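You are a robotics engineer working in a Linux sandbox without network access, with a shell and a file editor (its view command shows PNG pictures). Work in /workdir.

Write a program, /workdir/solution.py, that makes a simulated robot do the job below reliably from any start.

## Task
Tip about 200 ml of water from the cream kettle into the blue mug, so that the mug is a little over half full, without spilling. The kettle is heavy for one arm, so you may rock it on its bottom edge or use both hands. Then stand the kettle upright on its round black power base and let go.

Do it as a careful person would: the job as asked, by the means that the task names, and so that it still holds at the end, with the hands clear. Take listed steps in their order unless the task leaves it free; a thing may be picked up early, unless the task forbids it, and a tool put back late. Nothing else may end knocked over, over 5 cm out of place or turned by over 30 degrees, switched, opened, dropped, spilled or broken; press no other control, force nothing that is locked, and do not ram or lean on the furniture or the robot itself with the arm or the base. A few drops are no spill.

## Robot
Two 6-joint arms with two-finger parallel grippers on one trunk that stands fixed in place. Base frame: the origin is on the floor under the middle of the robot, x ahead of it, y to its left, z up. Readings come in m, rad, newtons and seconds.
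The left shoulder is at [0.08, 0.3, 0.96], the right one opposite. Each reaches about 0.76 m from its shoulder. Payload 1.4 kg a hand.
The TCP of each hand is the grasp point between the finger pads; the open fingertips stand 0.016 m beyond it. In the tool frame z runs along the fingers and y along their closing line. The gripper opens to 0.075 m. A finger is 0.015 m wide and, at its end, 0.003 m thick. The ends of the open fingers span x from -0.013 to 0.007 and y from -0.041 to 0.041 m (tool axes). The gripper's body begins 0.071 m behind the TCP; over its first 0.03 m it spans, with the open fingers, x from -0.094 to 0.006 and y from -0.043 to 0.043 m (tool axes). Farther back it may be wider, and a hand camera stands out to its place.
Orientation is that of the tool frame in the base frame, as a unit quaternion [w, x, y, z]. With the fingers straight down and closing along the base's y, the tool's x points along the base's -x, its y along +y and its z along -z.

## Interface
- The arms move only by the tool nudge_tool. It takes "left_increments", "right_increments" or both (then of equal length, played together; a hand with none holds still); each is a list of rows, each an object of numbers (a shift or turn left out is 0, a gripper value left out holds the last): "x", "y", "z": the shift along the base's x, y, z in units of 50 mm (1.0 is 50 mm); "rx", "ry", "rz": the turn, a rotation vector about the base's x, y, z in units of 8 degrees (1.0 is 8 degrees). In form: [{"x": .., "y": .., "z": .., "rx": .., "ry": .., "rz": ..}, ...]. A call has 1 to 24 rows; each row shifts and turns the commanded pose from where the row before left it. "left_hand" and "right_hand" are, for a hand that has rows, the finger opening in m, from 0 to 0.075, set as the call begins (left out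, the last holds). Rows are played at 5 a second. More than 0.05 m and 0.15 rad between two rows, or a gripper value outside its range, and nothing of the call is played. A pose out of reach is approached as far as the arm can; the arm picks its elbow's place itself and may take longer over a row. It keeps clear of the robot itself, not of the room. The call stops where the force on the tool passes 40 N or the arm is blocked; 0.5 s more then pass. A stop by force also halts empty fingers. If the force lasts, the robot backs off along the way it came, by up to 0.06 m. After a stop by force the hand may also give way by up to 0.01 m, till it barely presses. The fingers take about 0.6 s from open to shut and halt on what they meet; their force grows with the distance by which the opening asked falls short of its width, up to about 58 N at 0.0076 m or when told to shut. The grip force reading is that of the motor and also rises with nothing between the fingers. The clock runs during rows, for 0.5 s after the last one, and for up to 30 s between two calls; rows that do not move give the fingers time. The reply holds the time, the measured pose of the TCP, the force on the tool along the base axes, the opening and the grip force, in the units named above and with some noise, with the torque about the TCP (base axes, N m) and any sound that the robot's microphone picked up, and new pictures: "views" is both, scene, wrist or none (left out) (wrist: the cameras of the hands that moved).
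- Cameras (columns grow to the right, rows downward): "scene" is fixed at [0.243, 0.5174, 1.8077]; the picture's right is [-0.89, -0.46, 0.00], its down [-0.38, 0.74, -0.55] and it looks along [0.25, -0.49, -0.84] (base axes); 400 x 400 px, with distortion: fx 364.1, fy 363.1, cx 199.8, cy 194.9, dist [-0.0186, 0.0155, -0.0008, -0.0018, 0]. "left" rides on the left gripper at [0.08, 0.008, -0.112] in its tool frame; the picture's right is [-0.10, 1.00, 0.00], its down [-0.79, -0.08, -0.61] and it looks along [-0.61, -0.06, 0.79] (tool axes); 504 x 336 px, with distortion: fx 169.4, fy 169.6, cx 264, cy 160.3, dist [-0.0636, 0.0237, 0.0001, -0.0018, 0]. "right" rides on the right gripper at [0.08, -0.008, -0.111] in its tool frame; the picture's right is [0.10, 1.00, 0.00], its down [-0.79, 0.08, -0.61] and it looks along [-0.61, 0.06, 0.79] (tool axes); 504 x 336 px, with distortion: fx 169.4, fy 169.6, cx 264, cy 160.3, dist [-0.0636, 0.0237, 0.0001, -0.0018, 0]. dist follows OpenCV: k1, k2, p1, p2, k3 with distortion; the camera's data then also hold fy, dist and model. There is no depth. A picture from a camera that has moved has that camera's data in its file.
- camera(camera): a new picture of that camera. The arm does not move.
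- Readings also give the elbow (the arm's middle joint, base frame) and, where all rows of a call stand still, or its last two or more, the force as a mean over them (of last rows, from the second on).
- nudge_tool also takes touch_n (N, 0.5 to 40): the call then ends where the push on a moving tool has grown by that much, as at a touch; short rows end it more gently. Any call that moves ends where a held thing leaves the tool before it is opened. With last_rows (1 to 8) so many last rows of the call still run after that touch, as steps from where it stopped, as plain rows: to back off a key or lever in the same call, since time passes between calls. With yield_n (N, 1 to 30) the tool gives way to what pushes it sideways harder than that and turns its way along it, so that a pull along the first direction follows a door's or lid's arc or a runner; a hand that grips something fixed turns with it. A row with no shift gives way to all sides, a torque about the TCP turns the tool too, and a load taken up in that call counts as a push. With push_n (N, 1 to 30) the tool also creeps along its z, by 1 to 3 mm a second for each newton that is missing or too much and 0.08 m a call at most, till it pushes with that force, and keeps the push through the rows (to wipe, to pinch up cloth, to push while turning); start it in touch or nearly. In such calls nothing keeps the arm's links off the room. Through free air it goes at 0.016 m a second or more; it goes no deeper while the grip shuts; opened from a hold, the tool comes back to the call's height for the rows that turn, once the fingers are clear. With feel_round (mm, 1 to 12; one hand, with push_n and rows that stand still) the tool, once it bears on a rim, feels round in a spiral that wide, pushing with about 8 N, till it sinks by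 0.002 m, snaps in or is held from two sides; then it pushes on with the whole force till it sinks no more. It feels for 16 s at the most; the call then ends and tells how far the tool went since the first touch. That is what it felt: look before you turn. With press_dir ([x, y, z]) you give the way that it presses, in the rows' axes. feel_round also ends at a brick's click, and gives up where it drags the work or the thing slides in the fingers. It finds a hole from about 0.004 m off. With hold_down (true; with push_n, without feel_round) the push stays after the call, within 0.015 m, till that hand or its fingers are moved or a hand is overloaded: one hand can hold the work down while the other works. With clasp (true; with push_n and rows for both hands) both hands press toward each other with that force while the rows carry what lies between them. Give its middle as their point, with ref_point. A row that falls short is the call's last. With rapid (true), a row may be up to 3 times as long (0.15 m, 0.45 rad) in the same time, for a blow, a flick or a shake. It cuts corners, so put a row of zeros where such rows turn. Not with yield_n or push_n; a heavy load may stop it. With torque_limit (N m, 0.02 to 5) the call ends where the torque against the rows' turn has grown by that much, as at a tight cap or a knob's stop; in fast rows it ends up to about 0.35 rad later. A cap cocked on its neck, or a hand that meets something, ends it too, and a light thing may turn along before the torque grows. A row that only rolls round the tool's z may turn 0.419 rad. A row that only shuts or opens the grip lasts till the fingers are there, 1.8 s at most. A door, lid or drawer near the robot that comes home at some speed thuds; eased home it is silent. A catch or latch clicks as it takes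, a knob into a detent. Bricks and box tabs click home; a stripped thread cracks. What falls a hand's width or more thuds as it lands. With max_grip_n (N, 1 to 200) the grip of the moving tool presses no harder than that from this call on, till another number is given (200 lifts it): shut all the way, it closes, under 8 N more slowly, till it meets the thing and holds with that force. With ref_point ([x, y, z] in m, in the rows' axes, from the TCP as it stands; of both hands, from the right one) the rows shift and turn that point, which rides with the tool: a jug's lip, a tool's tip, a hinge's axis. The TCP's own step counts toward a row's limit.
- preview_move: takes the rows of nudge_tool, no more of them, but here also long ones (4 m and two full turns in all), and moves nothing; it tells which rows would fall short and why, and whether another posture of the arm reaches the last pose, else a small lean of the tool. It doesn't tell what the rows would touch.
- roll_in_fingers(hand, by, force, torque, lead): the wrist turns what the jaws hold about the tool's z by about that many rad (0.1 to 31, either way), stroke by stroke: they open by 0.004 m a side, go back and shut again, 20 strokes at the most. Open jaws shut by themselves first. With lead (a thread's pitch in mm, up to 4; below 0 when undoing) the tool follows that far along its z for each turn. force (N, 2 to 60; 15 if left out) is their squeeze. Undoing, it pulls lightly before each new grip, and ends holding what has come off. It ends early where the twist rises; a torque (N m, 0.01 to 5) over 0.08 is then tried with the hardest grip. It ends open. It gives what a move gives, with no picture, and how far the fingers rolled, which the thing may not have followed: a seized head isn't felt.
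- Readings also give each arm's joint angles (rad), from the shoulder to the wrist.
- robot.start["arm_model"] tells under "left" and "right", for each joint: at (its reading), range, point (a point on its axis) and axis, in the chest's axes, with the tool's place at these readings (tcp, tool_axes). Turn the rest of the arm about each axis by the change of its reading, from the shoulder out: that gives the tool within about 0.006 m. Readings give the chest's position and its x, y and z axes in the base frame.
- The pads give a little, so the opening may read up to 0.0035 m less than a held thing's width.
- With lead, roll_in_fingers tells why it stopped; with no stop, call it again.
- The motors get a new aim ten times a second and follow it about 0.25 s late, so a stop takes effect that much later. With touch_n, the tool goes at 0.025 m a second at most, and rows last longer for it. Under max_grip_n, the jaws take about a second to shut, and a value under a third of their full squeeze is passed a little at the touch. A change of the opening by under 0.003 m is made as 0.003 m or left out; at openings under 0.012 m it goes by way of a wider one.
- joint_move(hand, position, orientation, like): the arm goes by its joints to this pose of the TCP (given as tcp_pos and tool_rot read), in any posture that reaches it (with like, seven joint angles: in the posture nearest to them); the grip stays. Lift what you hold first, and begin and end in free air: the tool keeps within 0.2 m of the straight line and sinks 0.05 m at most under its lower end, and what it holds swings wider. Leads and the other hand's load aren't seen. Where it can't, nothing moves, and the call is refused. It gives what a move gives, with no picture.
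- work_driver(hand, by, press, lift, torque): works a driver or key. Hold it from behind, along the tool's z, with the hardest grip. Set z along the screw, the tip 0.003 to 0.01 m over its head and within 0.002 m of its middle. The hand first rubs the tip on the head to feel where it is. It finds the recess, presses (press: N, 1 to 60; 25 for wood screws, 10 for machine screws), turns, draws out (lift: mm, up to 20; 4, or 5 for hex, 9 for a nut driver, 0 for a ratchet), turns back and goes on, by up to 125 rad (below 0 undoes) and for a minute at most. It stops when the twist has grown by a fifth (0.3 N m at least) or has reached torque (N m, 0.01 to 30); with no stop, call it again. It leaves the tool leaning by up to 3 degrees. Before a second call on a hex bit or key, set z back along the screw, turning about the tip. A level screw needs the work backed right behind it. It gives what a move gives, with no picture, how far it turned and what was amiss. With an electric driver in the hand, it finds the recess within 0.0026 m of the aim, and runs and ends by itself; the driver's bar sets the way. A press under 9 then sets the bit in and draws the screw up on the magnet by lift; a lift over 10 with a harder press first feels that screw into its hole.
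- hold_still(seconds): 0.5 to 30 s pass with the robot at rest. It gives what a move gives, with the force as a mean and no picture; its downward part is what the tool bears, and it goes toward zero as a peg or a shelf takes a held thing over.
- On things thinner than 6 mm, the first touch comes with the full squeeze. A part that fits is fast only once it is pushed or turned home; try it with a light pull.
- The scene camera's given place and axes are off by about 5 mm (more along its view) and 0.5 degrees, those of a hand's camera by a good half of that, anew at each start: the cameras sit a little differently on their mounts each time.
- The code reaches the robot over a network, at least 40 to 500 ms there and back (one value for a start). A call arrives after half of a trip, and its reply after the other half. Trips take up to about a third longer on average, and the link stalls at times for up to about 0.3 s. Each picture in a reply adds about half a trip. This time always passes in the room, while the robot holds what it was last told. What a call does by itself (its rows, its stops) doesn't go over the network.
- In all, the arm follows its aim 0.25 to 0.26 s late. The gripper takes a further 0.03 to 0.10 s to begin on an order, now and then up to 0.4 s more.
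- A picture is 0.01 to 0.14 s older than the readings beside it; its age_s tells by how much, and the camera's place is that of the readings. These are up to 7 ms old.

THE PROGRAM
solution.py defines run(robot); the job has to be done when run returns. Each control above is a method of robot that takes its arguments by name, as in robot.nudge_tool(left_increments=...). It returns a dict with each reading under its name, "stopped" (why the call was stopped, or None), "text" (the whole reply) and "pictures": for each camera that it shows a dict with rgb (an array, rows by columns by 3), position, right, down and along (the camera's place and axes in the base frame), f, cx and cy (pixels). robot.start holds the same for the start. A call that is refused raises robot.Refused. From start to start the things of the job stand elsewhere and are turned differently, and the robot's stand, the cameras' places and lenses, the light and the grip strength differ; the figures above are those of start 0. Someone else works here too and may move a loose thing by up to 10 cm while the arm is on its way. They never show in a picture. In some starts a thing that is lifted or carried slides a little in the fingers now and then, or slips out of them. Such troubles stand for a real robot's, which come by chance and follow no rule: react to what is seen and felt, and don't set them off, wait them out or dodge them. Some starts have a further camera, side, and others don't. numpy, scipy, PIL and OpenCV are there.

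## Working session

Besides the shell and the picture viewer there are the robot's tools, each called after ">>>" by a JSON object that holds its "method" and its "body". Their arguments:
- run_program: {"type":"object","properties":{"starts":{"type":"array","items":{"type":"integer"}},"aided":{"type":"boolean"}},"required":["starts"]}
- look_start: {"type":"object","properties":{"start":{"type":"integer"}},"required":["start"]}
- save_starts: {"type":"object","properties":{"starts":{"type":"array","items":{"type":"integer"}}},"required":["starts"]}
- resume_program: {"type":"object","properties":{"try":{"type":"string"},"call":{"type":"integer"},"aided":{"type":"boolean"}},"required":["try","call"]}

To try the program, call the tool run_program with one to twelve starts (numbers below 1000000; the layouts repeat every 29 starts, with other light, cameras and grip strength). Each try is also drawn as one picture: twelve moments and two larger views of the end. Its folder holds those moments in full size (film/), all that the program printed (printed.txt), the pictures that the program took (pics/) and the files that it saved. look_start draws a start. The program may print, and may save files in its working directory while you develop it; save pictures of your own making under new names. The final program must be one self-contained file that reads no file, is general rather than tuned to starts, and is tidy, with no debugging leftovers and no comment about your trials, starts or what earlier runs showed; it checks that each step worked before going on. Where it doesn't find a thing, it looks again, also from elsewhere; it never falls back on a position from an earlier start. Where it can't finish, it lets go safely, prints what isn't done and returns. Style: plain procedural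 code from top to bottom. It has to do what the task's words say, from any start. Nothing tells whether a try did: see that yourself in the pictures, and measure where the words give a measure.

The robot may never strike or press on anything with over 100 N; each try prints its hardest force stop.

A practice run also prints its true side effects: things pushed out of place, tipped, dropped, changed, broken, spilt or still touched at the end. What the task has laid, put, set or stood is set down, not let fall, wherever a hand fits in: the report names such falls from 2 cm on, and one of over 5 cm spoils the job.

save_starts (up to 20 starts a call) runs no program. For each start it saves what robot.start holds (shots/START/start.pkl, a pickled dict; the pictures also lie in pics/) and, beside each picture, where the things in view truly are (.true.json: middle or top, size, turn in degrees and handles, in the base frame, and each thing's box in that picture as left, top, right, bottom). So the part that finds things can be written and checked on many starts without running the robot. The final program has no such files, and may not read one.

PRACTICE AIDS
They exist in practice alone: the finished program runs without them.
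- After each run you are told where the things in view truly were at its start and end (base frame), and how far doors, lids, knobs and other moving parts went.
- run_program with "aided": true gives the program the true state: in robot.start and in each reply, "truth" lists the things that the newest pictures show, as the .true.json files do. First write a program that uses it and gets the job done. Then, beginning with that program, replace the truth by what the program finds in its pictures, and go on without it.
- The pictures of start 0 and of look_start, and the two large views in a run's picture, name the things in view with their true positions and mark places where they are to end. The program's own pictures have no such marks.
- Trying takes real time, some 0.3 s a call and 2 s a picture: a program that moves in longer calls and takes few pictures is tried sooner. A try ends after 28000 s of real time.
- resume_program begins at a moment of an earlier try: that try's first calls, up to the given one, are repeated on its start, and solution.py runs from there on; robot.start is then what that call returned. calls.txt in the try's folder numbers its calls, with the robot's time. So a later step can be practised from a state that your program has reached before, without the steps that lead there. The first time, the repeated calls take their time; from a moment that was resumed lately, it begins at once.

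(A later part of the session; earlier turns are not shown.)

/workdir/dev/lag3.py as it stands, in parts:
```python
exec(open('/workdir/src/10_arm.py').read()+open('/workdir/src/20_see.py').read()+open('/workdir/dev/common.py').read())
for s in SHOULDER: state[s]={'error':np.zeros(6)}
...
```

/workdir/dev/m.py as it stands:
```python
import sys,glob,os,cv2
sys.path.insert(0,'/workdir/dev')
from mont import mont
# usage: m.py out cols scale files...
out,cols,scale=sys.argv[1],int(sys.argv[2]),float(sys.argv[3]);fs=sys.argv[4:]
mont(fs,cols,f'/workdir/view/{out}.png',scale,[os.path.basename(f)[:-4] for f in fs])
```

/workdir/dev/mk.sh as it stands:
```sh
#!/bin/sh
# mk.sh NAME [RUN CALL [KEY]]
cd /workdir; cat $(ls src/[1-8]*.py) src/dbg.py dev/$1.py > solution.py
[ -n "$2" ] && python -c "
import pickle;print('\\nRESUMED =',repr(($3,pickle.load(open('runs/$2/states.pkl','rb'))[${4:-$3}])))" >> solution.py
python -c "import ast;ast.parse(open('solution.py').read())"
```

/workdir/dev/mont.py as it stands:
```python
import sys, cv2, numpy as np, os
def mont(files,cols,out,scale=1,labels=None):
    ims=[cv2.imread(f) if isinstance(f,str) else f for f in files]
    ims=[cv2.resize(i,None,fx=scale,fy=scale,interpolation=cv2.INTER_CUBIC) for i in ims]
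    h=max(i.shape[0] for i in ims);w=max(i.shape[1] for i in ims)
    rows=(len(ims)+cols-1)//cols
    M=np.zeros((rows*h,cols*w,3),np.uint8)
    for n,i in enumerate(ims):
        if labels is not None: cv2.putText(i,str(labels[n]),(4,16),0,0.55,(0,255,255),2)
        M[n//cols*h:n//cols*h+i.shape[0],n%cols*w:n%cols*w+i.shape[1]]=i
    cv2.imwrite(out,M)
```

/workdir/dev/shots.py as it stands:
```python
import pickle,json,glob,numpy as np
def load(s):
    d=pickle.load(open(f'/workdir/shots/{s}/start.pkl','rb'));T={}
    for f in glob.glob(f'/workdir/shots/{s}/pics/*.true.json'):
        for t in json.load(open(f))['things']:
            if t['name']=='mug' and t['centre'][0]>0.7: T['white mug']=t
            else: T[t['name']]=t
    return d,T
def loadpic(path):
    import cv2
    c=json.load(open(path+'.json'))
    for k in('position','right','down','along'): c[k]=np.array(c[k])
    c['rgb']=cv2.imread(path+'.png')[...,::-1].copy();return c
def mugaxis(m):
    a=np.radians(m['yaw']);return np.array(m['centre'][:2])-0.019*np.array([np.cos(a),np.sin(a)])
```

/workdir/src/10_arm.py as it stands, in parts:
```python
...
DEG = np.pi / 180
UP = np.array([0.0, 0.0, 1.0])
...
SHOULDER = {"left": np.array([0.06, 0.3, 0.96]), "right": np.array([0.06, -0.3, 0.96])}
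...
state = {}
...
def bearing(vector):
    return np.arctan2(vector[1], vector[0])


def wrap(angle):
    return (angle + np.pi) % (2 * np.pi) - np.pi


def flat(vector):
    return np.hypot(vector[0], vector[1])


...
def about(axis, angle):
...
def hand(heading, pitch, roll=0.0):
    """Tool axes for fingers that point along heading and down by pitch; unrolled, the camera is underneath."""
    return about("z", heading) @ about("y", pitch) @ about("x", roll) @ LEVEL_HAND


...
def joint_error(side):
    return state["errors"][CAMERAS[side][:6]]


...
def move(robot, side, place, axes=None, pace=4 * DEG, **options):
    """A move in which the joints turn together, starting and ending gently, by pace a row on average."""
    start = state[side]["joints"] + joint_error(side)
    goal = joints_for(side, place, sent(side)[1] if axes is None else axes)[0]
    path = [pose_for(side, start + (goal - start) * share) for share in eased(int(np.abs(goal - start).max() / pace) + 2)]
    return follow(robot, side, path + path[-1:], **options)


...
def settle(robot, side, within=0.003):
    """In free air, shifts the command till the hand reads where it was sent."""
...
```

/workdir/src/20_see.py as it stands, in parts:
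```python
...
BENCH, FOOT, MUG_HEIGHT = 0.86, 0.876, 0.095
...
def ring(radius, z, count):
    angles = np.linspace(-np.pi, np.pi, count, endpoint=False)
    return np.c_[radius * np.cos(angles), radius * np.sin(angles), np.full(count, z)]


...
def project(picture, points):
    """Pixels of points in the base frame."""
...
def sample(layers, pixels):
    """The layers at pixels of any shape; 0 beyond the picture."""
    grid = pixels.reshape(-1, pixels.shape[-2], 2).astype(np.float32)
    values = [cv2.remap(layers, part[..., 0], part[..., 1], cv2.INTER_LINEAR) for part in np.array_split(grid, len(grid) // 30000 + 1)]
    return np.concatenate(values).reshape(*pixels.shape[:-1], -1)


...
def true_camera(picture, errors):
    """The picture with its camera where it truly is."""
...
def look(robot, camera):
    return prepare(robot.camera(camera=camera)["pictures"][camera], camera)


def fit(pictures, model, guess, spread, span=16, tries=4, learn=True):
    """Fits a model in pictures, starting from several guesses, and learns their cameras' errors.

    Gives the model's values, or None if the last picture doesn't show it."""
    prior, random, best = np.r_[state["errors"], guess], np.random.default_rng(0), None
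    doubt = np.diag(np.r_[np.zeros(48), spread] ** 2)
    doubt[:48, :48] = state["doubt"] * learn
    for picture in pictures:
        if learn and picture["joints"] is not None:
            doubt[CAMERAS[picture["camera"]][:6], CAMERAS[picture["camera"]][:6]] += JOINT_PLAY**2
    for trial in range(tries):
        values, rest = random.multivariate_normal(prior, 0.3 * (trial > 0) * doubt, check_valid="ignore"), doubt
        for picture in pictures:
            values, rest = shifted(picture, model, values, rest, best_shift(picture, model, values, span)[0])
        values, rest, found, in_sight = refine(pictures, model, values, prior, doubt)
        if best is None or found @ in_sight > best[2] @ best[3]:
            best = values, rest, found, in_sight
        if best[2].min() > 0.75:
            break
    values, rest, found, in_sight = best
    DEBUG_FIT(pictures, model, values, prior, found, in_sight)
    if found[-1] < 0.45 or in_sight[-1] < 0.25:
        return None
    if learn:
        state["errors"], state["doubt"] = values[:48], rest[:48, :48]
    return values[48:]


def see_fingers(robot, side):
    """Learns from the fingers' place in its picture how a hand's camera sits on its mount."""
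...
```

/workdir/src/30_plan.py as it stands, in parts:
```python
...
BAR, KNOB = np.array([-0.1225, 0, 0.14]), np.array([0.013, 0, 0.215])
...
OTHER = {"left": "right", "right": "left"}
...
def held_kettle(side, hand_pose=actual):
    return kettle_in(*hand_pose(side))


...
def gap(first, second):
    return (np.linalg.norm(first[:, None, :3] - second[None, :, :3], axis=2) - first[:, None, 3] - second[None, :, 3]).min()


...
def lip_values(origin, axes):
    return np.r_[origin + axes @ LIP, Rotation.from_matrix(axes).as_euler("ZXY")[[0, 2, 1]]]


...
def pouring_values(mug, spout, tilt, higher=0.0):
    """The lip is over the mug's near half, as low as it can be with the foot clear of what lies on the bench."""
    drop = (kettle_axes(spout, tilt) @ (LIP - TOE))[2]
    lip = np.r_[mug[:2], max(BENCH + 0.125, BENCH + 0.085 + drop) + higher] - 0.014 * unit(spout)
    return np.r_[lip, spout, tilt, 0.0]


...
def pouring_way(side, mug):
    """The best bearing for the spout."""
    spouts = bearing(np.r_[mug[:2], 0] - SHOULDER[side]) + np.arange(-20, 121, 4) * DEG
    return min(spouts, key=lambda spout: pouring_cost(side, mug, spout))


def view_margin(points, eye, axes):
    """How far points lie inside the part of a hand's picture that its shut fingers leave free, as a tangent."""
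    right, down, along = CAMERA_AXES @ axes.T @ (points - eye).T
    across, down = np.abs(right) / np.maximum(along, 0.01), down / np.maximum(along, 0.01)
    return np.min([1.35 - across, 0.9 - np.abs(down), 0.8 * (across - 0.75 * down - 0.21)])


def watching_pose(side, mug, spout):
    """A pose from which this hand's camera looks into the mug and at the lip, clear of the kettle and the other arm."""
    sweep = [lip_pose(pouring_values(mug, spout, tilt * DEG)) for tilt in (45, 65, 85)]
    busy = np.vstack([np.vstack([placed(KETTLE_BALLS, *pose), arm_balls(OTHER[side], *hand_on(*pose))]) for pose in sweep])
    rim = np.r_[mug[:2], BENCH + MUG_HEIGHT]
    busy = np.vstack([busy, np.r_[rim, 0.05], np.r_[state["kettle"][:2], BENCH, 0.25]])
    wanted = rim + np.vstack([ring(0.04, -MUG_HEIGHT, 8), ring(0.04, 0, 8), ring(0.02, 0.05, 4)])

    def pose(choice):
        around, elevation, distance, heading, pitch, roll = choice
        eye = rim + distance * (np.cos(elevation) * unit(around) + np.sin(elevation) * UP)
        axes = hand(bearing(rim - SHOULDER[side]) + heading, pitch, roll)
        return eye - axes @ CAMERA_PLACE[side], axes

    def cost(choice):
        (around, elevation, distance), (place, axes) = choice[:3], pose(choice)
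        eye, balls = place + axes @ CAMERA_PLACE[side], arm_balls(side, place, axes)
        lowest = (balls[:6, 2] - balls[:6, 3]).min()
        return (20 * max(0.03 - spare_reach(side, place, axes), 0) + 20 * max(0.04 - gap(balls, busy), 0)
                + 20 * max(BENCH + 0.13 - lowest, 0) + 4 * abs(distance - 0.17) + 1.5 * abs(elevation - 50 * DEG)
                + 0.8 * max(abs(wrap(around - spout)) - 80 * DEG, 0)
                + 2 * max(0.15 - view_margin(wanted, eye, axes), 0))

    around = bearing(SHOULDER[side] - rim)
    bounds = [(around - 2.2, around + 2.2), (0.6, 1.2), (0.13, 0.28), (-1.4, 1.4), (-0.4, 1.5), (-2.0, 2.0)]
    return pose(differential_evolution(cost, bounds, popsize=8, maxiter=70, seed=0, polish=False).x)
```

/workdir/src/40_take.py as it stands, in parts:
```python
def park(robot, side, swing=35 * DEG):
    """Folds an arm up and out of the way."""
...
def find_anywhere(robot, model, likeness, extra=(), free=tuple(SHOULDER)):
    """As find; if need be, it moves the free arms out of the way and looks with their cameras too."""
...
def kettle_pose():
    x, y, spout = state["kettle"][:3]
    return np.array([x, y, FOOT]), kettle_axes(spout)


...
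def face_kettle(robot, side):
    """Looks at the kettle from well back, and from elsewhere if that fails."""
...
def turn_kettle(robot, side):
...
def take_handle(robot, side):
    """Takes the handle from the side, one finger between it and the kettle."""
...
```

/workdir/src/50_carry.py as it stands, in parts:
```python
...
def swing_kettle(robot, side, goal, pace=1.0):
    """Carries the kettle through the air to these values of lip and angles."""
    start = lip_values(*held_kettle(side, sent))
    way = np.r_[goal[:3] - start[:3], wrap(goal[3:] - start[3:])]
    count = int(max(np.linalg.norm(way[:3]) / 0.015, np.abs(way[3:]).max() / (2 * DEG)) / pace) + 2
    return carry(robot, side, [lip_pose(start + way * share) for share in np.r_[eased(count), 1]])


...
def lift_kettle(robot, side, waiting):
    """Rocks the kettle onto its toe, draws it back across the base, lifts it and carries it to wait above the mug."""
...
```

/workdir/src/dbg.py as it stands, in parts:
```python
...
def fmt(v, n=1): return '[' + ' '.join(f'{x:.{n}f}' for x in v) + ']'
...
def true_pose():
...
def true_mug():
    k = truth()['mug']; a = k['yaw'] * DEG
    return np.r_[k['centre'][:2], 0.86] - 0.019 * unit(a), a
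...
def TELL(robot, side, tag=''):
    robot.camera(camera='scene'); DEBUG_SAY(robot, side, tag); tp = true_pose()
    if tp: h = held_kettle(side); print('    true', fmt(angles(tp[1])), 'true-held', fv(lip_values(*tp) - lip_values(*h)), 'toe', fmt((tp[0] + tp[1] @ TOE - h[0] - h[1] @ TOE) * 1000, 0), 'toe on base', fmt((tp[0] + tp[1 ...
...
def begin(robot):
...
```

>>> {"method": "resume_program", "body": {"try": "043_start10", "call": 74, "aided": true}}

```text
start 10: the program ran to its end; ended at 207 s after 26 calls; force stops 0; side effects: kettle tipped; kettle is still touched; picture: runs/055_start10/film.png
truly, at the start (base frame, m): kettle middle [0.76, -0.013, 0.974], turned -90.0 degrees; mug middle [0.448, 0.079, 0.907], turned -61.0 degrees; kettle base middle [0.76, 0.018, 0.871], turned -90.0 degrees; bench tuner power key middle [0.564, -0.296, 0.882], slid to -0.0 (shut 0.0, open 0.002); bench tuner middle [0.56, -0.25, 0.87], turned -90.0 degrees; ukulele g string middle [0.428, -0.328, 0.929], slid to -0.0 (shut 0.0, open 0.003); ukulele c string middle [0.417, -0.328, 0.929], slid to -0.0 (shut 0.0, open 0.003); ukulele e string middle [0.405, -0.327, 0.929], slid to -0.0 (shut 0.0, open 0.003); ukulele a string middle [0.394, -0.327, 0.929], slid to -0.0 (shut 0.0, open 0.003); ukulele middle [0.41, -0.341, 0.894], turned 178.0 degrees; metronome tempo knob middle [0.622, -0.26, 0.896], turned to 135.0 degrees (shut 0.0, open 270.0); metronome run knob middle [0.622, -0.2, 0.896], turned to 0.0 degrees (shut 0.0, open 90.0); metronome rod middle [0.641, -0.23, 0.99], turned to -0.0 degrees (shut -30.0, open 30.0); metronome middle [0.678, -0.23, 0.965], turned -90.0 degrees; parts scale tare key middle [0.64, -0.455, 0.884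], slid to -0.0 (shut 0.0, open 0.002); foam windscreen middle [0.54, -0.53, 0.889]
truly, at the end (base frame, m): kettle middle [0.292, 0.08, 1.114], turned -175.0 degrees; mug middle [0.448, 0.079, 0.907], turned -61.0 degrees; kettle base middle [0.76, 0.018, 0.871], turned -91.0 degrees; kettle lid middle [0.393, 0.083, 1.142], turned to -0.0 degrees (shut 0.0, open 82.0); kettle switch middle [0.211, 0.173, 1.097], turned to -0.0 degrees (shut 0.0, open 14.0); cleaning sponge middle [0.56, 0.08, 0.875]; metronome rod middle [0.641, -0.231, 0.99], turned to 0.5 degrees (shut -30.0, open 30.0); metronome run knob middle [0.622, -0.2, 0.896], turned to 0.0 degrees (shut 0.0, open 90.0); metronome middle [0.678, -0.23, 0.965], turned -90.0 degrees; ukulele middle [0.41, -0.341, 0.894], turned 178.0 degrees; bench tuner middle [0.56, -0.25, 0.87], turned -90.0 degrees; metronome tempo knob middle [0.622, -0.26, 0.896], turned to 135.0 degrees (shut 0.0, open 270.0); bench tuner power key middle [0.564, -0.296, 0.882], slid to -0.0 (shut 0.0, open 0.002); ukulele g string middle [0.428, -0.328, 0.929], slid to -0.0 (shut 0.0, open 0.003); ukulele c string middle [0.417, -0.328, 0.929], slid to -0.0 (shut 0.0, open 0.003); ukulele e string middle [0.405, -0.327, 0.929], slid to -0.0 (shut 0.0, open 0.003)
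truly, parts that move: bench tuner power key slides from 0 (shut) to 2 (open) mm: -0 at the start, -0 to -0 on the way, -0 at the end; ukulele g string slides from 0 (shut) to 3 (open) mm: -0 at the start, -0 to -0 on the way, -0 at the end; ukulele c string slides from 0 (shut) to 3 (open) mm: -0 at the start, -0 to -0 on the way, -0 at the end; ukulele e string slides from 0 (shut) to 3 (open) mm: -0 at the start, -0 to -0 on the way, -0 at the end; ukulele a string slides from 0 (shut) to 3 (open) mm: -0 at the start, -0 to -0 on the way, -0 at the end; metronome tempo knob turns from 0 (shut) to 270 (open) degrees: 135 at the start, 135 to 135 on the way, 135 at the end; metronome run knob turns from 0 (shut) to 90 (open) degrees: 0 at the start, 0 to 0 on the way, 0 at the end; metronome rod turns from -30 (shut) to 30 (open) degrees: -0 at the start, -0 to 0.5 on the way, 0.5 at the end
start #76 t170 e[2 1 1] r[-2 1 1] w25.1 lag7 F[-4 3 1] K[0.758 0.012] y-137 t0 B[0.760 0.017] y-90
    true [42.6 -0.2 0.0] true-held [-4 3 -1][0.5 0.4 -0.5] toe [-4 1 -1] toe on base [76 -2 1]
rocked #78 t173 e[3 4 -9] r[1 0 1] w24.2 lag70 F[-12 3 -6] K[0.774 0.025] y-137 t6 B[0.760 0.018] y-91
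    true [43.0 5.9 0.9] true-held [-6 -4 8][-0.2 -2.9 -0.0] toe [2 2 7] toe on base [85 -2 -1]
walked #80 t178 e[13 9 -9] r[1 -1 3] w23.9 lag53 F[1 -1 -6] K[0.701 0.013] y-164 t19 B[0.760 0.018] y-91
    true [15.2 18.3 2.6] true-held [-1 -1 7][-0.3 -2.6 1.6] toe [5 6 5] toe on base [-14 15 -2]
lifted #82 t183 e[-2 0 3] r[0 -0 -0] w23.7 lag84 F[3 -2 -9] K[0.476 0.078] y-175 t36 B[0.760 0.018] y-91
    true [2.0 36.1 3.7] true-held [-6 -3 -6][-1.5 1.2 3.6] toe [-10 9 -3] toe on base [-280 77 199]
hop #84 t187 e[1 0 -2] r[0 0 0] w23.5 lag58 F[3 0 -10] K[0.318 0.087] y-175 t45 B[0.760 0.018] y-91
    true [1.7 44.7 3.4] true-held [-3 -3 -4][-2.2 -0.5 3.1] toe [-2 10 -4] toe on base [-461 89 123]
slip [-1.4 0.3 0.5] [-2.3 0.8 0.1]
regrasp #86 t187 e[1 0 -2] r[0 0 0] w23.5 lag58 F[3 0 -10] K[0.317 0.087] y-175 t45 B[0.760 0.018] y-91
    true [1.5 44.9 3.3] true-held [-6 -1 -6][-0.7 0.6 1.4] toe [-7 4 -4] toe on base [-462 87 123]
mug [ 0.445  0.089 -1.072] (array([0.439, 0.096, 0.86 ]), -1.064650843716541)
mug [ 0.446  0.09  -1.069]
fit-true [6 3 -1][-0.2 -0.7 0.4] held-true [4 5 3][1.5 0.1 -0.6]
fit-true [7 2 3][-0.3 -1.7 0.1] held-true [4 5 3][1.5 0.1 -0.6]
fit-true [8 2 3][-0.3 -1.8 0.0] held-true [4 5 3][1.5 0.1 -0.6]
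```

```bash
cd /workdir; cat runs/055_start10/fits.txt; ls runs/055_start10 runs/055_start10/pics | head -70; python dev/m.py a 3 1 $(ls runs/055_start10/fit0[2-6]*.jpg)
```

```text
  fit0 kettle_in le[-1.1 0.5 -0.8 -0.5 3.4 -0.0]q0.77/0.34 d[-1 0 -1 9 -11 -5]
  fit1 kettle_in le[-1.1 0.5 -0.8 -0.5 3.4 -0.0]q0.49/0.29 d[1 -0 -1 41 -15 -2]
  fit2 standing_ scq0.22/0.94 siq0.90/1.00 ri[-1.2 1.0 0.6 1.2 -1.8 -1.1]q0.70/1.00 d[-3 -3 6]
  fit3 standing_ scq0.20/0.94 siq0.90/1.00 ri[-1.2 1.2 0.4 1.1 -1.7 -1.0]q0.75/1.00 d[-3 -2 10]
  fit4 tipped_ke scq0.89/0.85 d[3 -2 -4 -29 -14 16]
  fit5 tipped_ke siq0.36/0.56 scq0.84/0.85 d[4 -3 0 -31 -32 12]
  fit6 tipped_ke ri[-1.2 1.2 0.4 1.1 -1.7 -1.0]q0.31/0.08 siq0.35/0.56 scq0.84/0.85 d[4 -3 0 -31 -33 11]
runs/055_start10:
calls.txt
film
film.png
fit00_left.jpg
fit01_left.jpg
fit02_right.jpg
fit02_scene.jpg
fit02_side.jpg
fit03_right.jpg
fit03_scene.jpg
fit03_side.jpg
fit04_scene.jpg
fit05_scene.jpg
fit05_side.jpg
fit06_right.jpg
fit06_scene.jpg
fit06_side.jpg
fits.txt
pics
printed.txt
solution.py
states.pkl

runs/055_start10/pics:
098_left.json
098_left.png
099_left.json
099_left.png
100_scene.json
100_scene.png
102_scene.json
102_scene.png
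104_scene.json
104_scene.png
106_scene.json
106_scene.png
108_scene.json
108_scene.png
109_left.json
109_left.png
110_scene.json
110_scene.png
113_scene.json
113_scene.png
114_side.json
114_side.png
115_right.json
115_right.png
122_scene.json
122_scene.png
123_side.json
123_side.png
124_right.json
124_right.png
```

View /workdir/view/a.png

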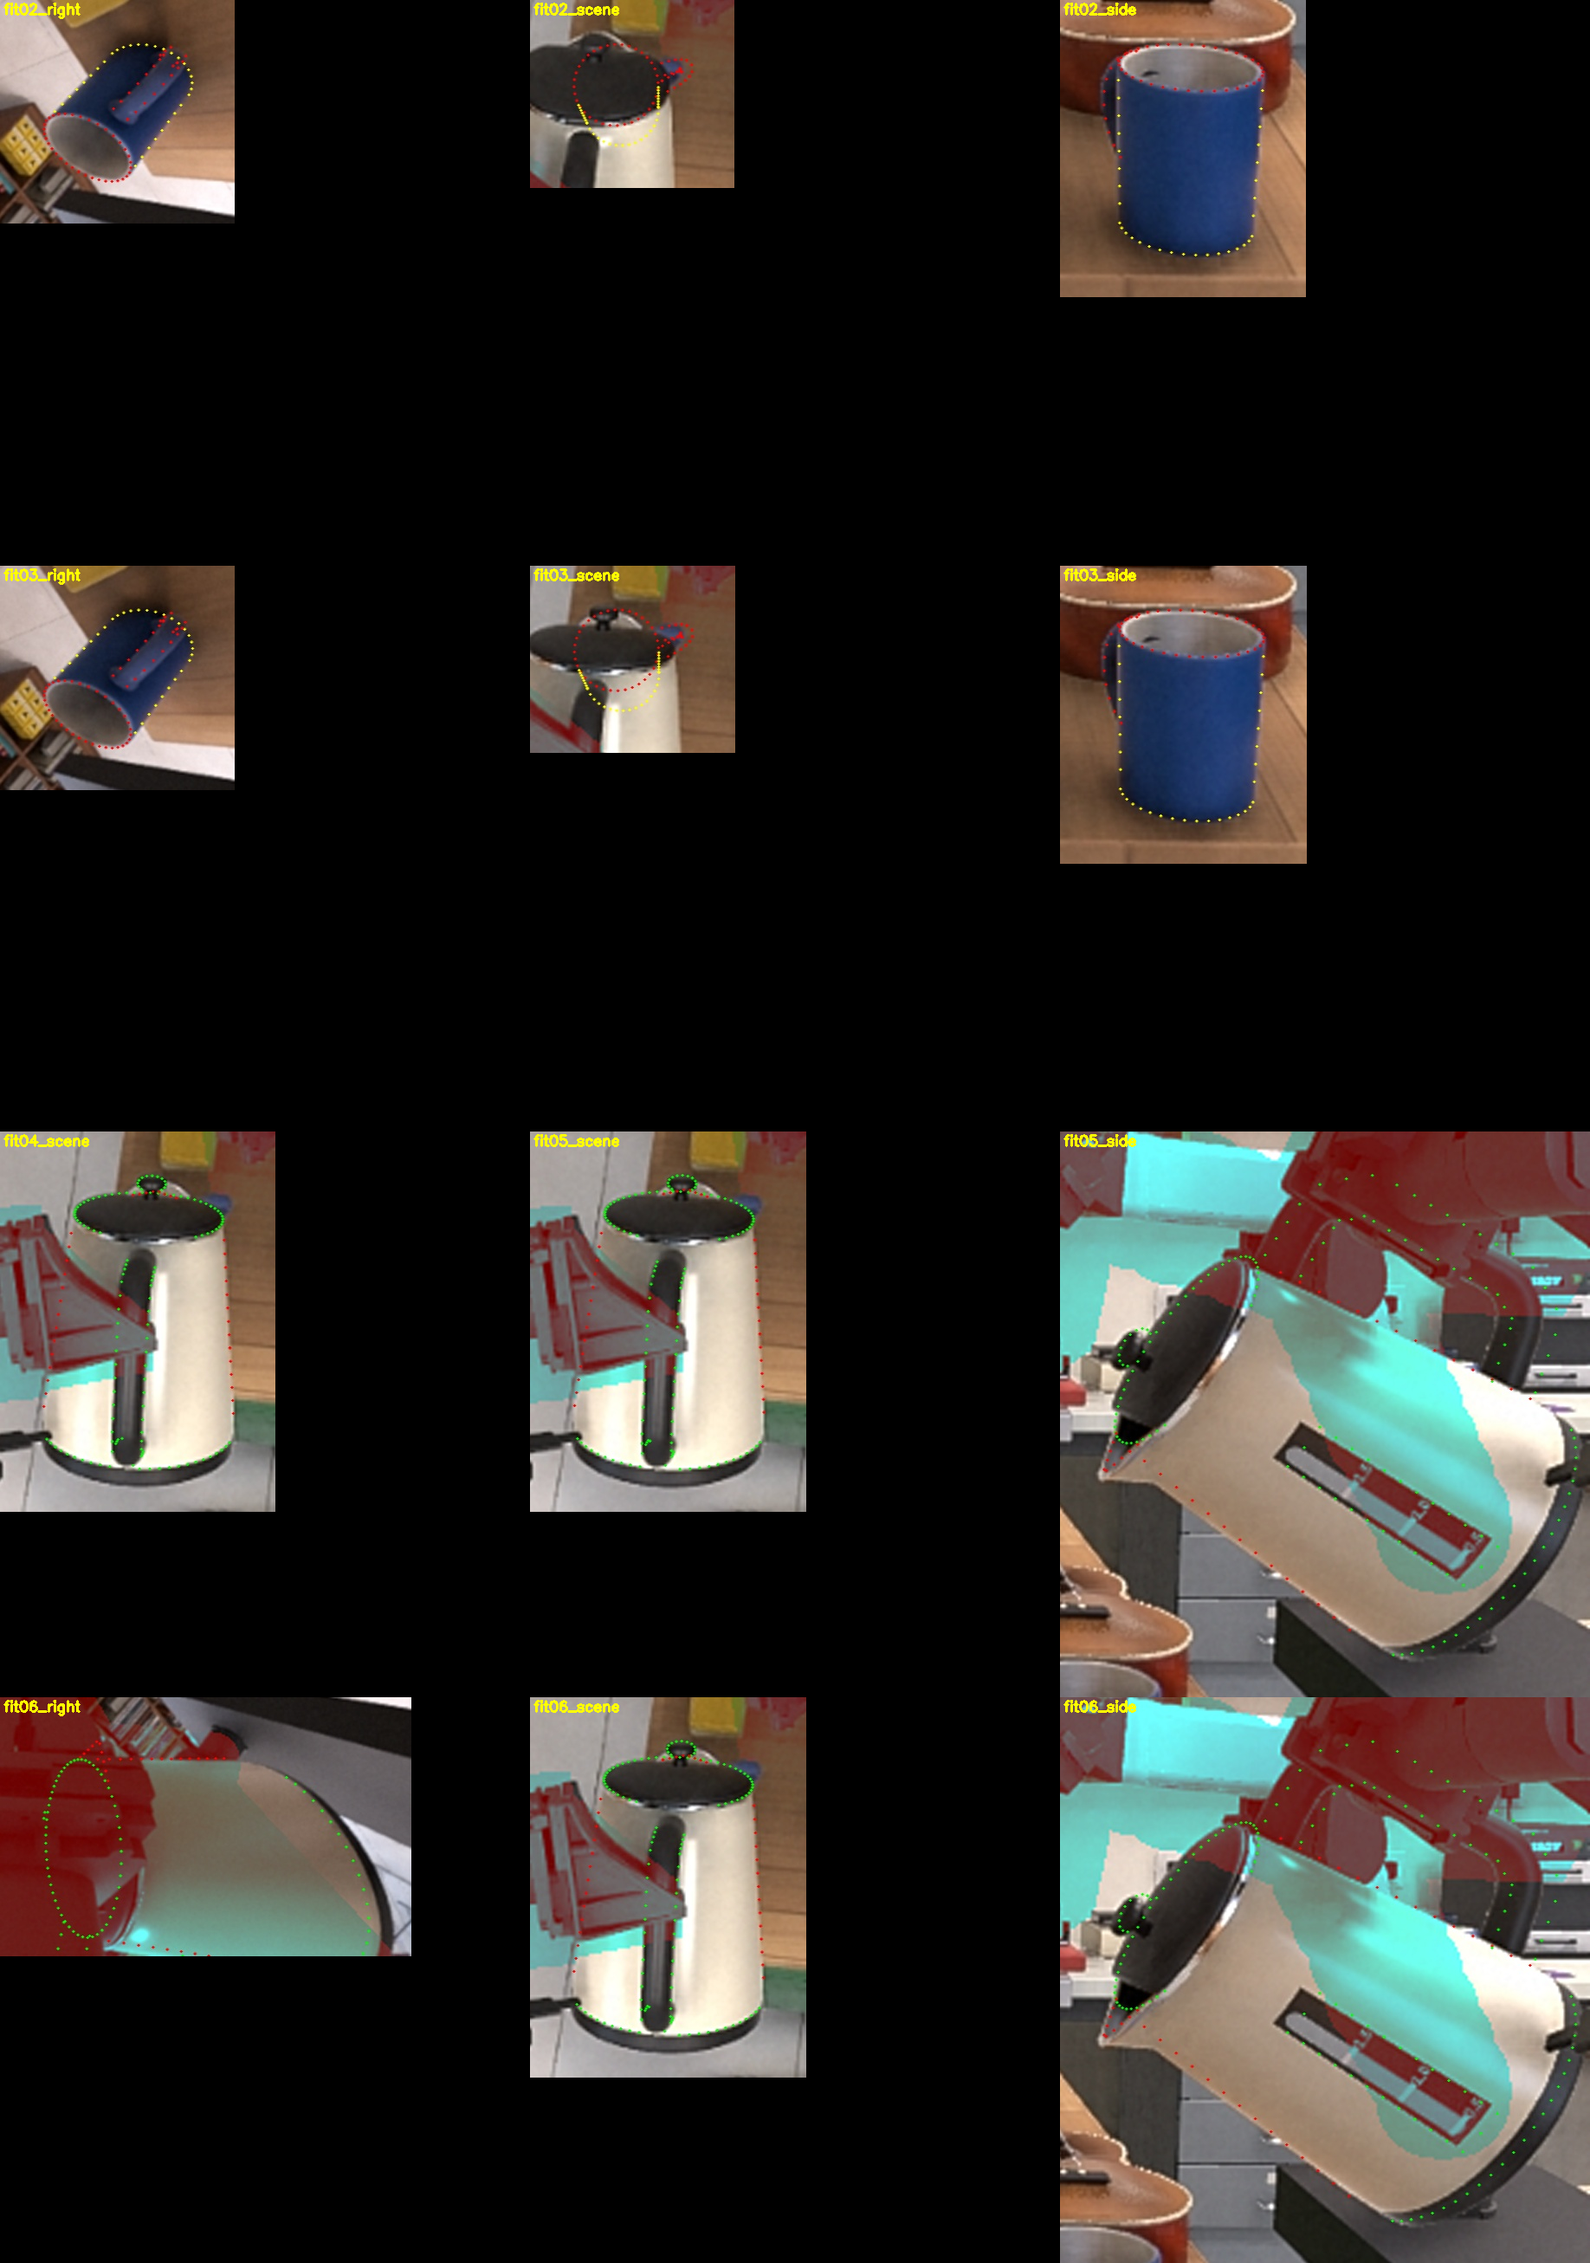

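```bash
cd /workdir; cat dev/watch.py; cat dev/vis.py | head -50
```

```text
exec(open('/workdir/dev/vis.py').read())
import time
state['weight']=14;state['grasp']=(BAR,hand(-85*DEG,-5*DEG))
def parked(side):
    sw=35*DEG*np.sign(SHOULDER[side][1]); return joints_for(side,SHOULDER[side]+0.27*unit(sw)+0.16*UP,hand(sw,50*DEG))[0]
for s in map(int,sys.argv[1:]):
    T=load(s)[1]; k=tk(T); m=tm(T); state['kettle']=k
    side=min(SHOULDER,key=lambda q:flat(np.r_[k[:2],0]-SHOULDER[q])); o=OTHER[side]
    t=time.time(); sp=pouring_way(side,m); p,R=watching_pose(o,m,sp); t=time.time()-t
    eye=p+R@CAMERA_PLACE[o]; rim=np.r_[m[:2],0.955]; d=eye-rim
    sweep=[lip_pose(pouring_values(m,sp,x*DEG)) for x in (45,65,85)]
    busy=np.vstack([np.vstack([placed(KETTLE_BALLS,*q),arm_balls(side,*hand_on(*q))]) for q in sweep])
    q0=parked(o); q1=joints_for(o,p,R)[0]; path=[arm_balls(o,*pose_for(o,q0+(q1-q0)*x)) for x in np.linspace(0,1,15)]
    hv=lip_pose(pouring_values(m,sp,45*DEG,0.06)); busy2=np.vstack([placed(KETTLE_BALLS,*hv),arm_balls(side,*hand_on(*hv))])
    X=about('z',k[2]-np.pi/2); met=np.array([np.r_[np.r_[k[:2],0.86]+X@[x,y,z],0.0] for x,z in ((-0.16,0.06),(-0.07,0.21),(-0.01,0.21),(-0.12,0.17)) for y in (-0.195,-0.25)])
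    print(s,side,f"sp{sp/DEG:.0f} c{pouring_cost(side,m,sp)*1000:.0f} d{np.linalg.norm(d):.3f} el{np.arctan2(d[2],flat(d))/DEG:.0f} ar{wrap(bearing(d)-sp)/DEG:.0f} q{np.round(q1/DEG).astype(int)} gap{gap(path[-1],busy)*1000:.0f} path{min(gap(b,busy2) for b in path)*1000:.0f} low{min((b[:,2]-b[:,3])[[0,1,2,3,4,5]].min() for b in path)-0.86:.2f} met{min(gap(b,met) for b in path)*1000:.0f} vm{view_margin(np.vstack([rim+ring(.04,0,8),rim+ring(.04,-.095,8)]),eye,R):.2f} vl{view_margin(sweep[1][0]+ring(.06,.2,8)@sweep[1][1].T,eye,R):.2f} t{t:.1f}")
import sys,glob,pickle,json,os; sys.path.insert(0,'/workdir/dev')
for f in sorted(glob.glob('/workdir/src/[1-3]*.py')): exec(compile(open(f).read(),f,'exec'))
from shots import load,loadpic
from mont import mont
np.set_printoptions(precision=4,suppress=True,linewidth=170)
def tk(T):
    k=T['kettle'];a=k['yaw']*DEG;return np.r_[np.array(k['centre'][:2])-0.0315*unit(a)[:2],wrap(a+np.pi),0,0]
def tm(T):
    k=T['mug'];a=k['yaw']*DEG;return np.r_[np.array(k['centre'][:2])-0.019*unit(a)[:2],a]
def wristpic(path,width=0.075):
    "a saved wrist picture; the hand's pose is rebuilt from the camera's"
    c=loadpic(path);side=path.split('_')[-1];sg=1 if side=='left' else -1
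    M=np.array([[-0.10*sg,1,0],[-0.79,-0.08*sg,-0.61],[-0.61,-0.06*sg,0.79]]).T
    u,_,v=np.linalg.svd(np.c_[c['right'],c['down'],c['along']]@M.T);R=u@v
    p=c['position']-R@[0.08,0.008*sg,-0.112];q=Rotation.from_matrix(R).as_quat()
    other='right' if sg==1 else 'left'
    state['reply']={side+'_tcp_pos':p,side+'_tool_rot':q[[3,0,1,2]],side+'_grip_width':width,other+'_tcp_pos':[0.0,-0.7*sg,0.8],other+'_tool_rot':[0,0,1,0],other+'_grip_width':0.075}
    return prepare(c,side)
def overlay(pic,model,values,s=3,margin=14,mask=False):
    im=pic['rgb'][...,::-1].copy()
    if mask: im[pic['layers'][...,2]<0.5,2]=120
    im=cv2.resize(im,None,fx=s,fy=s,interpolation=cv2.INTER_CUBIC)
    px,n,k,_=outline_in(pic,model,values);u=(px+0.5)*s-0.5
    for x,kk in zip(u,k): cv2.circle(im,tuple(np.round(x*16).astype(int).tolist()),16,[(0,255,0),(0,255,255),(0,0,255)][int(kk)],-1,cv2.LINE_AA,4)
    a=np.maximum(u.min(0)-margin*s,0).astype(int);b=(u.max(0)+margin*s).astype(int)
    return im[a[1]:b[1],a[0]:b[0]].copy()
def reset(): state['errors'],state['doubt']=np.zeros(48),np.diag(np.r_[HAND_DOUBT,HAND_DOUBT,FIXED_DOUBT,FIXED_DOUBT]**2)
reset()
LAST={}
def DEBUG_FIT(*a): LAST['fit']=a
```

```bash
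cd /workdir; python - <<'E'
s=open('src/30_plan.py').read()
s=s.replace('''4 * abs(distance - 0.17) + 1.5 * abs(elevation - 50 * DEG)
                + 0.8 * max(abs(wrap(around - spout)) - 80 * DEG, 0)
                + 2 * max(0.15 - view_margin(wanted, eye, axes), 0))''','''4 * abs(distance - 0.17) + 3 * abs(elevation - 52 * DEG)
                + 0.8 * max(abs(wrap(around - spout)) - 98 * DEG, 0) + 2 * max(0.15 - view_margin(wanted, eye, axes), 0)
                + 0.15 * max(-view_margin(lid, eye, axes), 0))''')
s=s.replace('''ring(0.02, 0.05, 4)])
''','''ring(0.02, 0.05, 4)])
    lid = sweep[1][0] + ring(0.05, 0.2, 8) @ sweep[1][1].T
''')
s=s.replace("popsize=8, maxiter=70","popsize=10, maxiter=90")
open('src/30_plan.py','w').write(s)
E
python dev/watch.py 0 1 2 3 5 6 7 9 10 11 13 14 15 17 18 20 21 23 26 27
```

```text
0 left sp-15 c74 d0.279 el45 ar-73 q[ 19  26  53  62   3 -48] gap40 path28 low0.22 met293 vm0.15 vl-0.34 t1.3
1 left sp-22 c76 d0.279 el52 ar-64 q[ 16  23  53  70  -1 -51] gap40 path25 low0.23 met311 vm0.15 vl-0.90 t1.7
2 left sp-20 c76 d0.280 el50 ar-69 q[ 16  24  53  67   0 -50] gap39 path24 low0.23 met300 vm0.15 vl-0.69 t1.5
3 left sp-25 c76 d0.278 el52 ar-51 q[ 14  22  53  75   8 -62] gap40 path26 low0.22 met326 vm0.15 vl-0.50 t1.7
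5 left sp-15 c85 d0.259 el52 ar-95 q[-7 43 54 49 76 60] gap40 path74 low0.19 met248 vm0.15 vl-0.76 t1.3
6 left sp18 c102 d0.257 el52 ar-102 q[31 46 53 21 65 87] gap40 path68 low0.19 met103 vm0.15 vl-0.98 t1.6
7 left sp-11 c73 d0.262 el52 ar-97 q[ 6 36 56 52 66 49] gap40 path68 low0.22 met272 vm0.15 vl-0.59 t1.4
9 left sp-13 c101 d0.246 el52 ar-98 q[-11  44  53  51  74  58] gap40 path69 low0.18 met254 vm0.16 vl-1.39 t1.5
10 left sp4 c63 d0.277 el52 ar-98 q[20 45 53 23 74 85] gap40 path59 low0.20 met105 vm0.15 vl-0.26 t1.7
11 left sp22 c64 d0.280 el44 ar-65 q[  33   40   77  -28   80 -109] gap11 path41 low0.18 met89 vm0.16 vl-0.25 t1.6
13 left sp16 c64 d0.280 el51 ar-58 q[  41   32   55   43   47 -110] gap-2 path-12 low0.24 met137 vm0.15 vl-0.39 t1.3
14 left sp10 c71 d0.262 el52 ar-98 q[26 44 54 24 69 83] gap40 path72 low0.19 met101 vm0.15 vl-0.71 t1.5
15 left sp7 c70 d0.260 el52 ar-95 q[23 45 54 27 71 80] gap40 path74 low0.19 met95 vm0.15 vl-0.73 t1.4
17 right sp65 c72 d0.247 el52 ar35 q[-13  41  59  31 -65 -73] gap40 path82 low0.19 met258 vm0.15 vl-0.71 t1.7
18 left sp11 c70 d0.264 el52 ar-102 q[25 45 54 20 67 87] gap40 path71 low0.19 met95 vm0.15 vl-0.71 t1.5
20 left sp5 c62 d0.279 el52 ar-101 q[21 44 54 20 72 87] gap40 path59 low0.21 met108 vm0.15 vl-0.28 t1.6
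21 right sp70 c67 d0.239 el52 ar25 q[-13  37  62  42 -65 -59] gap40 path88 low0.19 met279 vm0.16 vl-0.83 t1.7
23 right sp69 c74 d0.243 el52 ar32 q[-10  40  56  45 -64 -57] gap40 path84 low0.20 met290 vm0.16 vl-0.76 t1.6
26 left sp6 c66 d0.280 el48 ar-59 q[  30   31   53   48   47 -106] gap5 path-7 low0.24 met122 vm0.15 vl-0.36 t1.5
27 right sp75 c74 d0.257 el52 ar59 q[-17  20  64  78 -15 -35] gap41 path81 low0.19 met394 vm0.13 vl-0.90 t1.5
```

```bash
cd /workdir; python - <<'E'
s=open('src/30_plan.py').read()
s=s.replace("20 * max(0.04 - gap(balls, busy), 0)","50 * max(0.035 - gap(balls, busy), 0)").replace("2 * max(0.15 - view_margin","3 * max(0.08 - view_margin")
s=s.replace("np.r_[rim, 0.05]","np.r_[rim, 0.04]").replace("ring(0.04, -MUG_HEIGHT, 8)","ring(0.04, -0.06, 8)")
s=s.replace('''    return pose(differential_evolution(cost, bounds, popsize=10, maxiter=90, seed=0, polish=False).x)''','''    results = [differential_evolution(cost, bounds, popsize=8, maxiter=80, seed=seed, polish=False) for seed in range(5)]
    return pose(min(results, key=lambda result: result.fun).x)''')
open('src/30_plan.py','w').write(s)
E
python dev/watch.py 0 1 3 5 6 9 10 11 13 14 > /tmp/a & python dev/watch.py 17 18 20 21 26 27 12 16 19 22 > /tmp/b; wait; cat /tmp/a /tmp/b
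```

```text
0 left sp-15 c74 d0.252 el52 ar-96 q[ 2 34 57 57 68 37] gap35 path60 low0.23 met295 vm-0.03 vl-0.56 t5.9
1 left sp-22 c76 d0.248 el52 ar-88 q[-6 33 57 79 71 15] gap35 path62 low0.22 met315 vm-0.04 vl-0.67 t6.3
3 left sp-25 c76 d0.252 el52 ar-97 q[-12  12  87  53  69  32] gap35 path60 low0.23 met375 vm-0.03 vl-0.57 t6.0
5 left sp-15 c85 d0.246 el52 ar-93 q[-5 42 59 35 80 69] gap35 path71 low0.18 met233 vm0.01 vl-0.84 t6.4
6 left sp18 c102 d0.250 el52 ar-100 q[32 49 53  8 70 95] gap36 path68 low0.18 met100 vm-0.01 vl-0.78 t5.9
9 left sp-13 c101 d0.246 el52 ar-98 q[-10  44  55  44  80  62] gap35 path68 low0.18 met250 vm-0.01 vl-0.86 t6.2
10 left sp4 c63 d0.269 el52 ar-98 q[21 45 58  5 78 96] gap35 path49 low0.20 met104 vm-0.02 vl-0.16 t6.4
11 left sp22 c64 d0.257 el52 ar-118 q[ 32  49  53   1  55 103] gap35 path47 low0.19 met124 vm0.00 vl-0.85 t6.1
13 left sp16 c64 d0.252 el52 ar-103 q[31 49 53  5 67 98] gap35 path65 low0.19 met91 vm-0.00 vl-0.76 t6.4
14 left sp10 c71 d0.256 el52 ar-95 q[27 48 53 11 75 92] gap35 path62 low0.19 met101 vm-0.01 vl-0.49 t6.2
17 right sp65 c72 d0.229 el52 ar38 q[-15  41  58  30 -61 -67] gap35 path82 low0.19 met247 vm-0.01 vl-0.99 t6.5
18 left sp11 c70 d0.264 el52 ar-100 q[26 49 53  4 75 99] gap35 path56 low0.20 met99 vm-0.01 vl-0.33 t6.5
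20 left sp5 c62 d0.275 el52 ar-99 q[ 23  48  54   0  79 102] gap36 path44 low0.21 met110 vm-0.02 vl-0.05 t6.2
21 right sp70 c67 d0.228 el52 ar19 q[-14  44  54  44 -69 -59] gap35 path88 low0.18 met262 vm0.04 vl-0.92 t6.1
26 left sp6 c66 d0.273 el52 ar-101 q[ 21  49  53  -3  78 106] gap36 path46 low0.20 met79 vm-0.02 vl-0.09 t6.4
27 right sp75 c74 d0.237 el52 ar47 q[-11  22  70  66 -33 -37] gap35 path96 low0.18 met372 vm0.08 vl-0.74 t6.3
12 left sp-11 c102 d0.241 el52 ar-100 q[-7 47 53 31 78 74] gap35 path66 low0.18 met219 vm-0.00 vl-1.10 t6.3
16 left sp-15 c85 d0.246 el52 ar-94 q[-6 42 60 32 79 71] gap35 path70 low0.18 met234 vm-0.00 vl-0.82 t6.0
19 left sp-14 c102 d0.245 el52 ar-98 q[-11  44  55  45  80  60] gap35 path67 low0.18 met257 vm-0.00 vl-0.90 t6.4
22 left sp-20 c83 d0.249 el52 ar-93 q[-10  31  72  45  80  53] gap35 path68 low0.19 met297 vm-0.01 vl-0.75 t5.8
```

```bash
cd /workdir; python - <<'E'
s=open('src/30_plan.py').read()
s=s.replace("for seed in range(5)]","for seed in range(3)]")
open('src/30_plan.py','w').write(s)
s=open('src/20_see.py').read()
s=s.replace('''    Gives the model's values, or None if the last picture doesn't show it."""''','''    Gives the model's values, or None if the last picture doesn't show it. Others that don't are left out."""''')
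s=s.replace('''    if found[-1] < 0.45 or in_sight[-1] < 0.25:
        return None
''','''    shown = np.minimum(found / 0.45, in_sight / 0.25)
    if shown[:-1].min(initial=1) < 1:
        worst = np.argmin(shown[:-1])
        return fit(pictures[:worst] + pictures[worst + 1:], model, guess, spread, span, tries, learn)
    if shown[-1] < 1:
        return None
''')
open('src/20_see.py','w').write(s)
E
cat > src/60_pour.py <<'E'


# The water's height above the bench that 200 ml make in the mug, and how much a degree more of tilt adds to it.
FULL_LEVEL, LEVEL_PER_DEGREE = 0.057, 0.0065
HEIGHTS = np.arange(0.01, 0.09, 0.0005)


def plan_pour(side, mug):
    state["mug"], state["spout"] = mug, pouring_way(side, mug)
    state["watch"] = watching_pose(OTHER[side], mug, state["spout"])


def sight_mug(robot, side):
    """Takes the free hand to where it can watch the pour, and finds the mug anew with all cameras."""
    move(robot, side, *state["watch"], opening=0.0)
    settle(robot, side, 0.005)
    pictures = [look(robot, camera) for camera in state["fixed"] + [side]]
    values = fit(pictures, standing_mug, state["mug"], [0.008, 0.008, 0.1], 16 if joint_error(side).any() else 44, 8)
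    if values is not None:
        state["mug"] = values
    return values is not None


def inner_wall(picture):
    """The mug's far inner wall unrolled, as the log of its colours, a row for each height; NaN where it is hidden."""
    camera, foot = true_camera(picture, state["errors"]), np.r_[state["mug"][:2], BENCH]
    eye = camera["position"] - foot
    points = ring(0.035, 0, 90)[25:66] @ about("z", bearing(-eye)).T + HEIGHTS[:, None, None] * UP
    at_rim = points + (eye - points) * (MUG_HEIGHT - points[..., 2:]) / (eye[2] - points[..., 2:])
    colours = sample(cv2.GaussianBlur(picture["rgb"].astype(np.float32), (0, 0), 0.6), project(camera, foot + points))
    return np.where(np.linalg.norm(at_rim[..., :2], axis=2, keepdims=True) < 0.033, np.log(colours + 10), np.nan)


def water_level(picture):
    wall = inner_wall(picture).mean(2)
    step = wall[:-8] - wall[8:]
    profile = np.array([np.median(row[np.isfinite(row)]) if np.isfinite(row).sum() > 10 else 0 for row in step])
    return HEIGHTS[4 + np.argmax(profile)], profile.max()
E
cat > dev/e28.py <<'E'
def run(robot):
    robot = begin(robot)
    for side in SHOULDER: park(robot, side); see_fingers(robot, side)
    state["kettle"] = find_anywhere(robot, standing_kettle, kettle_likeness, (0.003, 0.003))
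    state["mug"] = find_anywhere(robot, standing_mug, mug_likeness)
    side = state['arm'] = min(SHOULDER, key=lambda side: flat(kettle_pose()[0] - SHOULDER[side])); other = OTHER[side]
    if not turn_kettle(robot, side): return print('not turned')
    park(robot, side); state['grasp'] = BAR, hand(-85 * DEG, -5 * DEG)
    plan_pour(side, state['mug']); print('mug', sight_mug(robot, other), sight_mug(robot, other), fmt((state['mug'][:2] - true_mug()[0][:2]) * 1000, 0)); park(robot, other)
    if not (face_kettle(robot, side) and take_handle(robot, side)): return print('no handle')
    if not lift_kettle(robot, side, pouring_values(state['mug'], state['spout'], 45 * DEG, 0.06)): return
    TELL(robot, side, 'waiting')
    pour_test(robot, side)
E
cat > dev/e29.py <<'E'
def pour_test(robot, side):
    other = OTHER[side]; spout = state['spout']
    print('mug', sight_mug(robot, other), fmt((state['mug'][:2] - true_mug()[0][:2]) * 1000, 0))
    offset, bias, tilt, higher, log = np.zeros(6), np.zeros(6), 52 * DEG, 0.03, []
    while tilt < 84 * DEG:
        wanted = pouring_values(state['mug'], spout, tilt, higher)
        if not swing_kettle(robot, side, wanted + offset): return
        pics = [look(robot, c) for c in [other] + state['fixed'][::-1]]; tv = lip_values(*true_pose()); held = lip_values(*held_kettle(side))
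        m = fit(pics[:1], standing_mug, state['mug'], [0.003, 0.003, 0.05], 4, 1, learn=False)
        if m is not None: state['mug'] = m
        seen = fit(pics, tipped_kettle, held + bias, np.repeat([0.01, 3 * DEG], 3), 12, 3, learn=False)
        if seen is not None: bias = seen - held
        miss = wanted - held - bias; offset += 0.7 * miss * [1, 1, 1, 0, tilt < 62 * DEG, tilt < 62 * DEG] * (np.linalg.norm(miss[:3]) > 0.004)
        level, strength = water_level(pics[0])
        log.append(({k: v for k, v in pics[0].items() if k != 'layers'}, state['mug'], state['errors'], held + bias, tv)); pickle.dump(log, open('pour.pkl', 'wb'))
        print(f"#{robot.n} t{tilt / DEG:.1f} true{tv[4] / DEG:.1f} seen{seen is not None} miss{fmt(miss[:3] * 1000, 0)} true lip{fmt((tv[:3] - true_mug()[0]) @ about('z', spout) * 1000, 0)} mug{m is not None} lev{level * 1000:.1f} {strength:.3f}")
        if tilt > 66 * DEG and strength > 0.04 and 0.054 < level < 0.075: break
        higher = 0
        tilt += (4 if tilt < 60 * DEG else 2 if tilt < 69 * DEG else 1) * DEG
    swing_kettle(robot, side, pouring_values(state['mug'], spout, 58 * DEG) + offset); look(robot, other)
    swing_kettle(robot, side, pouring_values(state['mug'], spout, 45 * DEG, 0.06))
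    p = look(robot, other); print('level', water_level(p)); park(robot, other); TELL(robot, side, 'poured')
E
cat dev/e29.py dev/e28.py > dev/e30.py; sh dev/mk.sh e30
```

```text
(no output)
```

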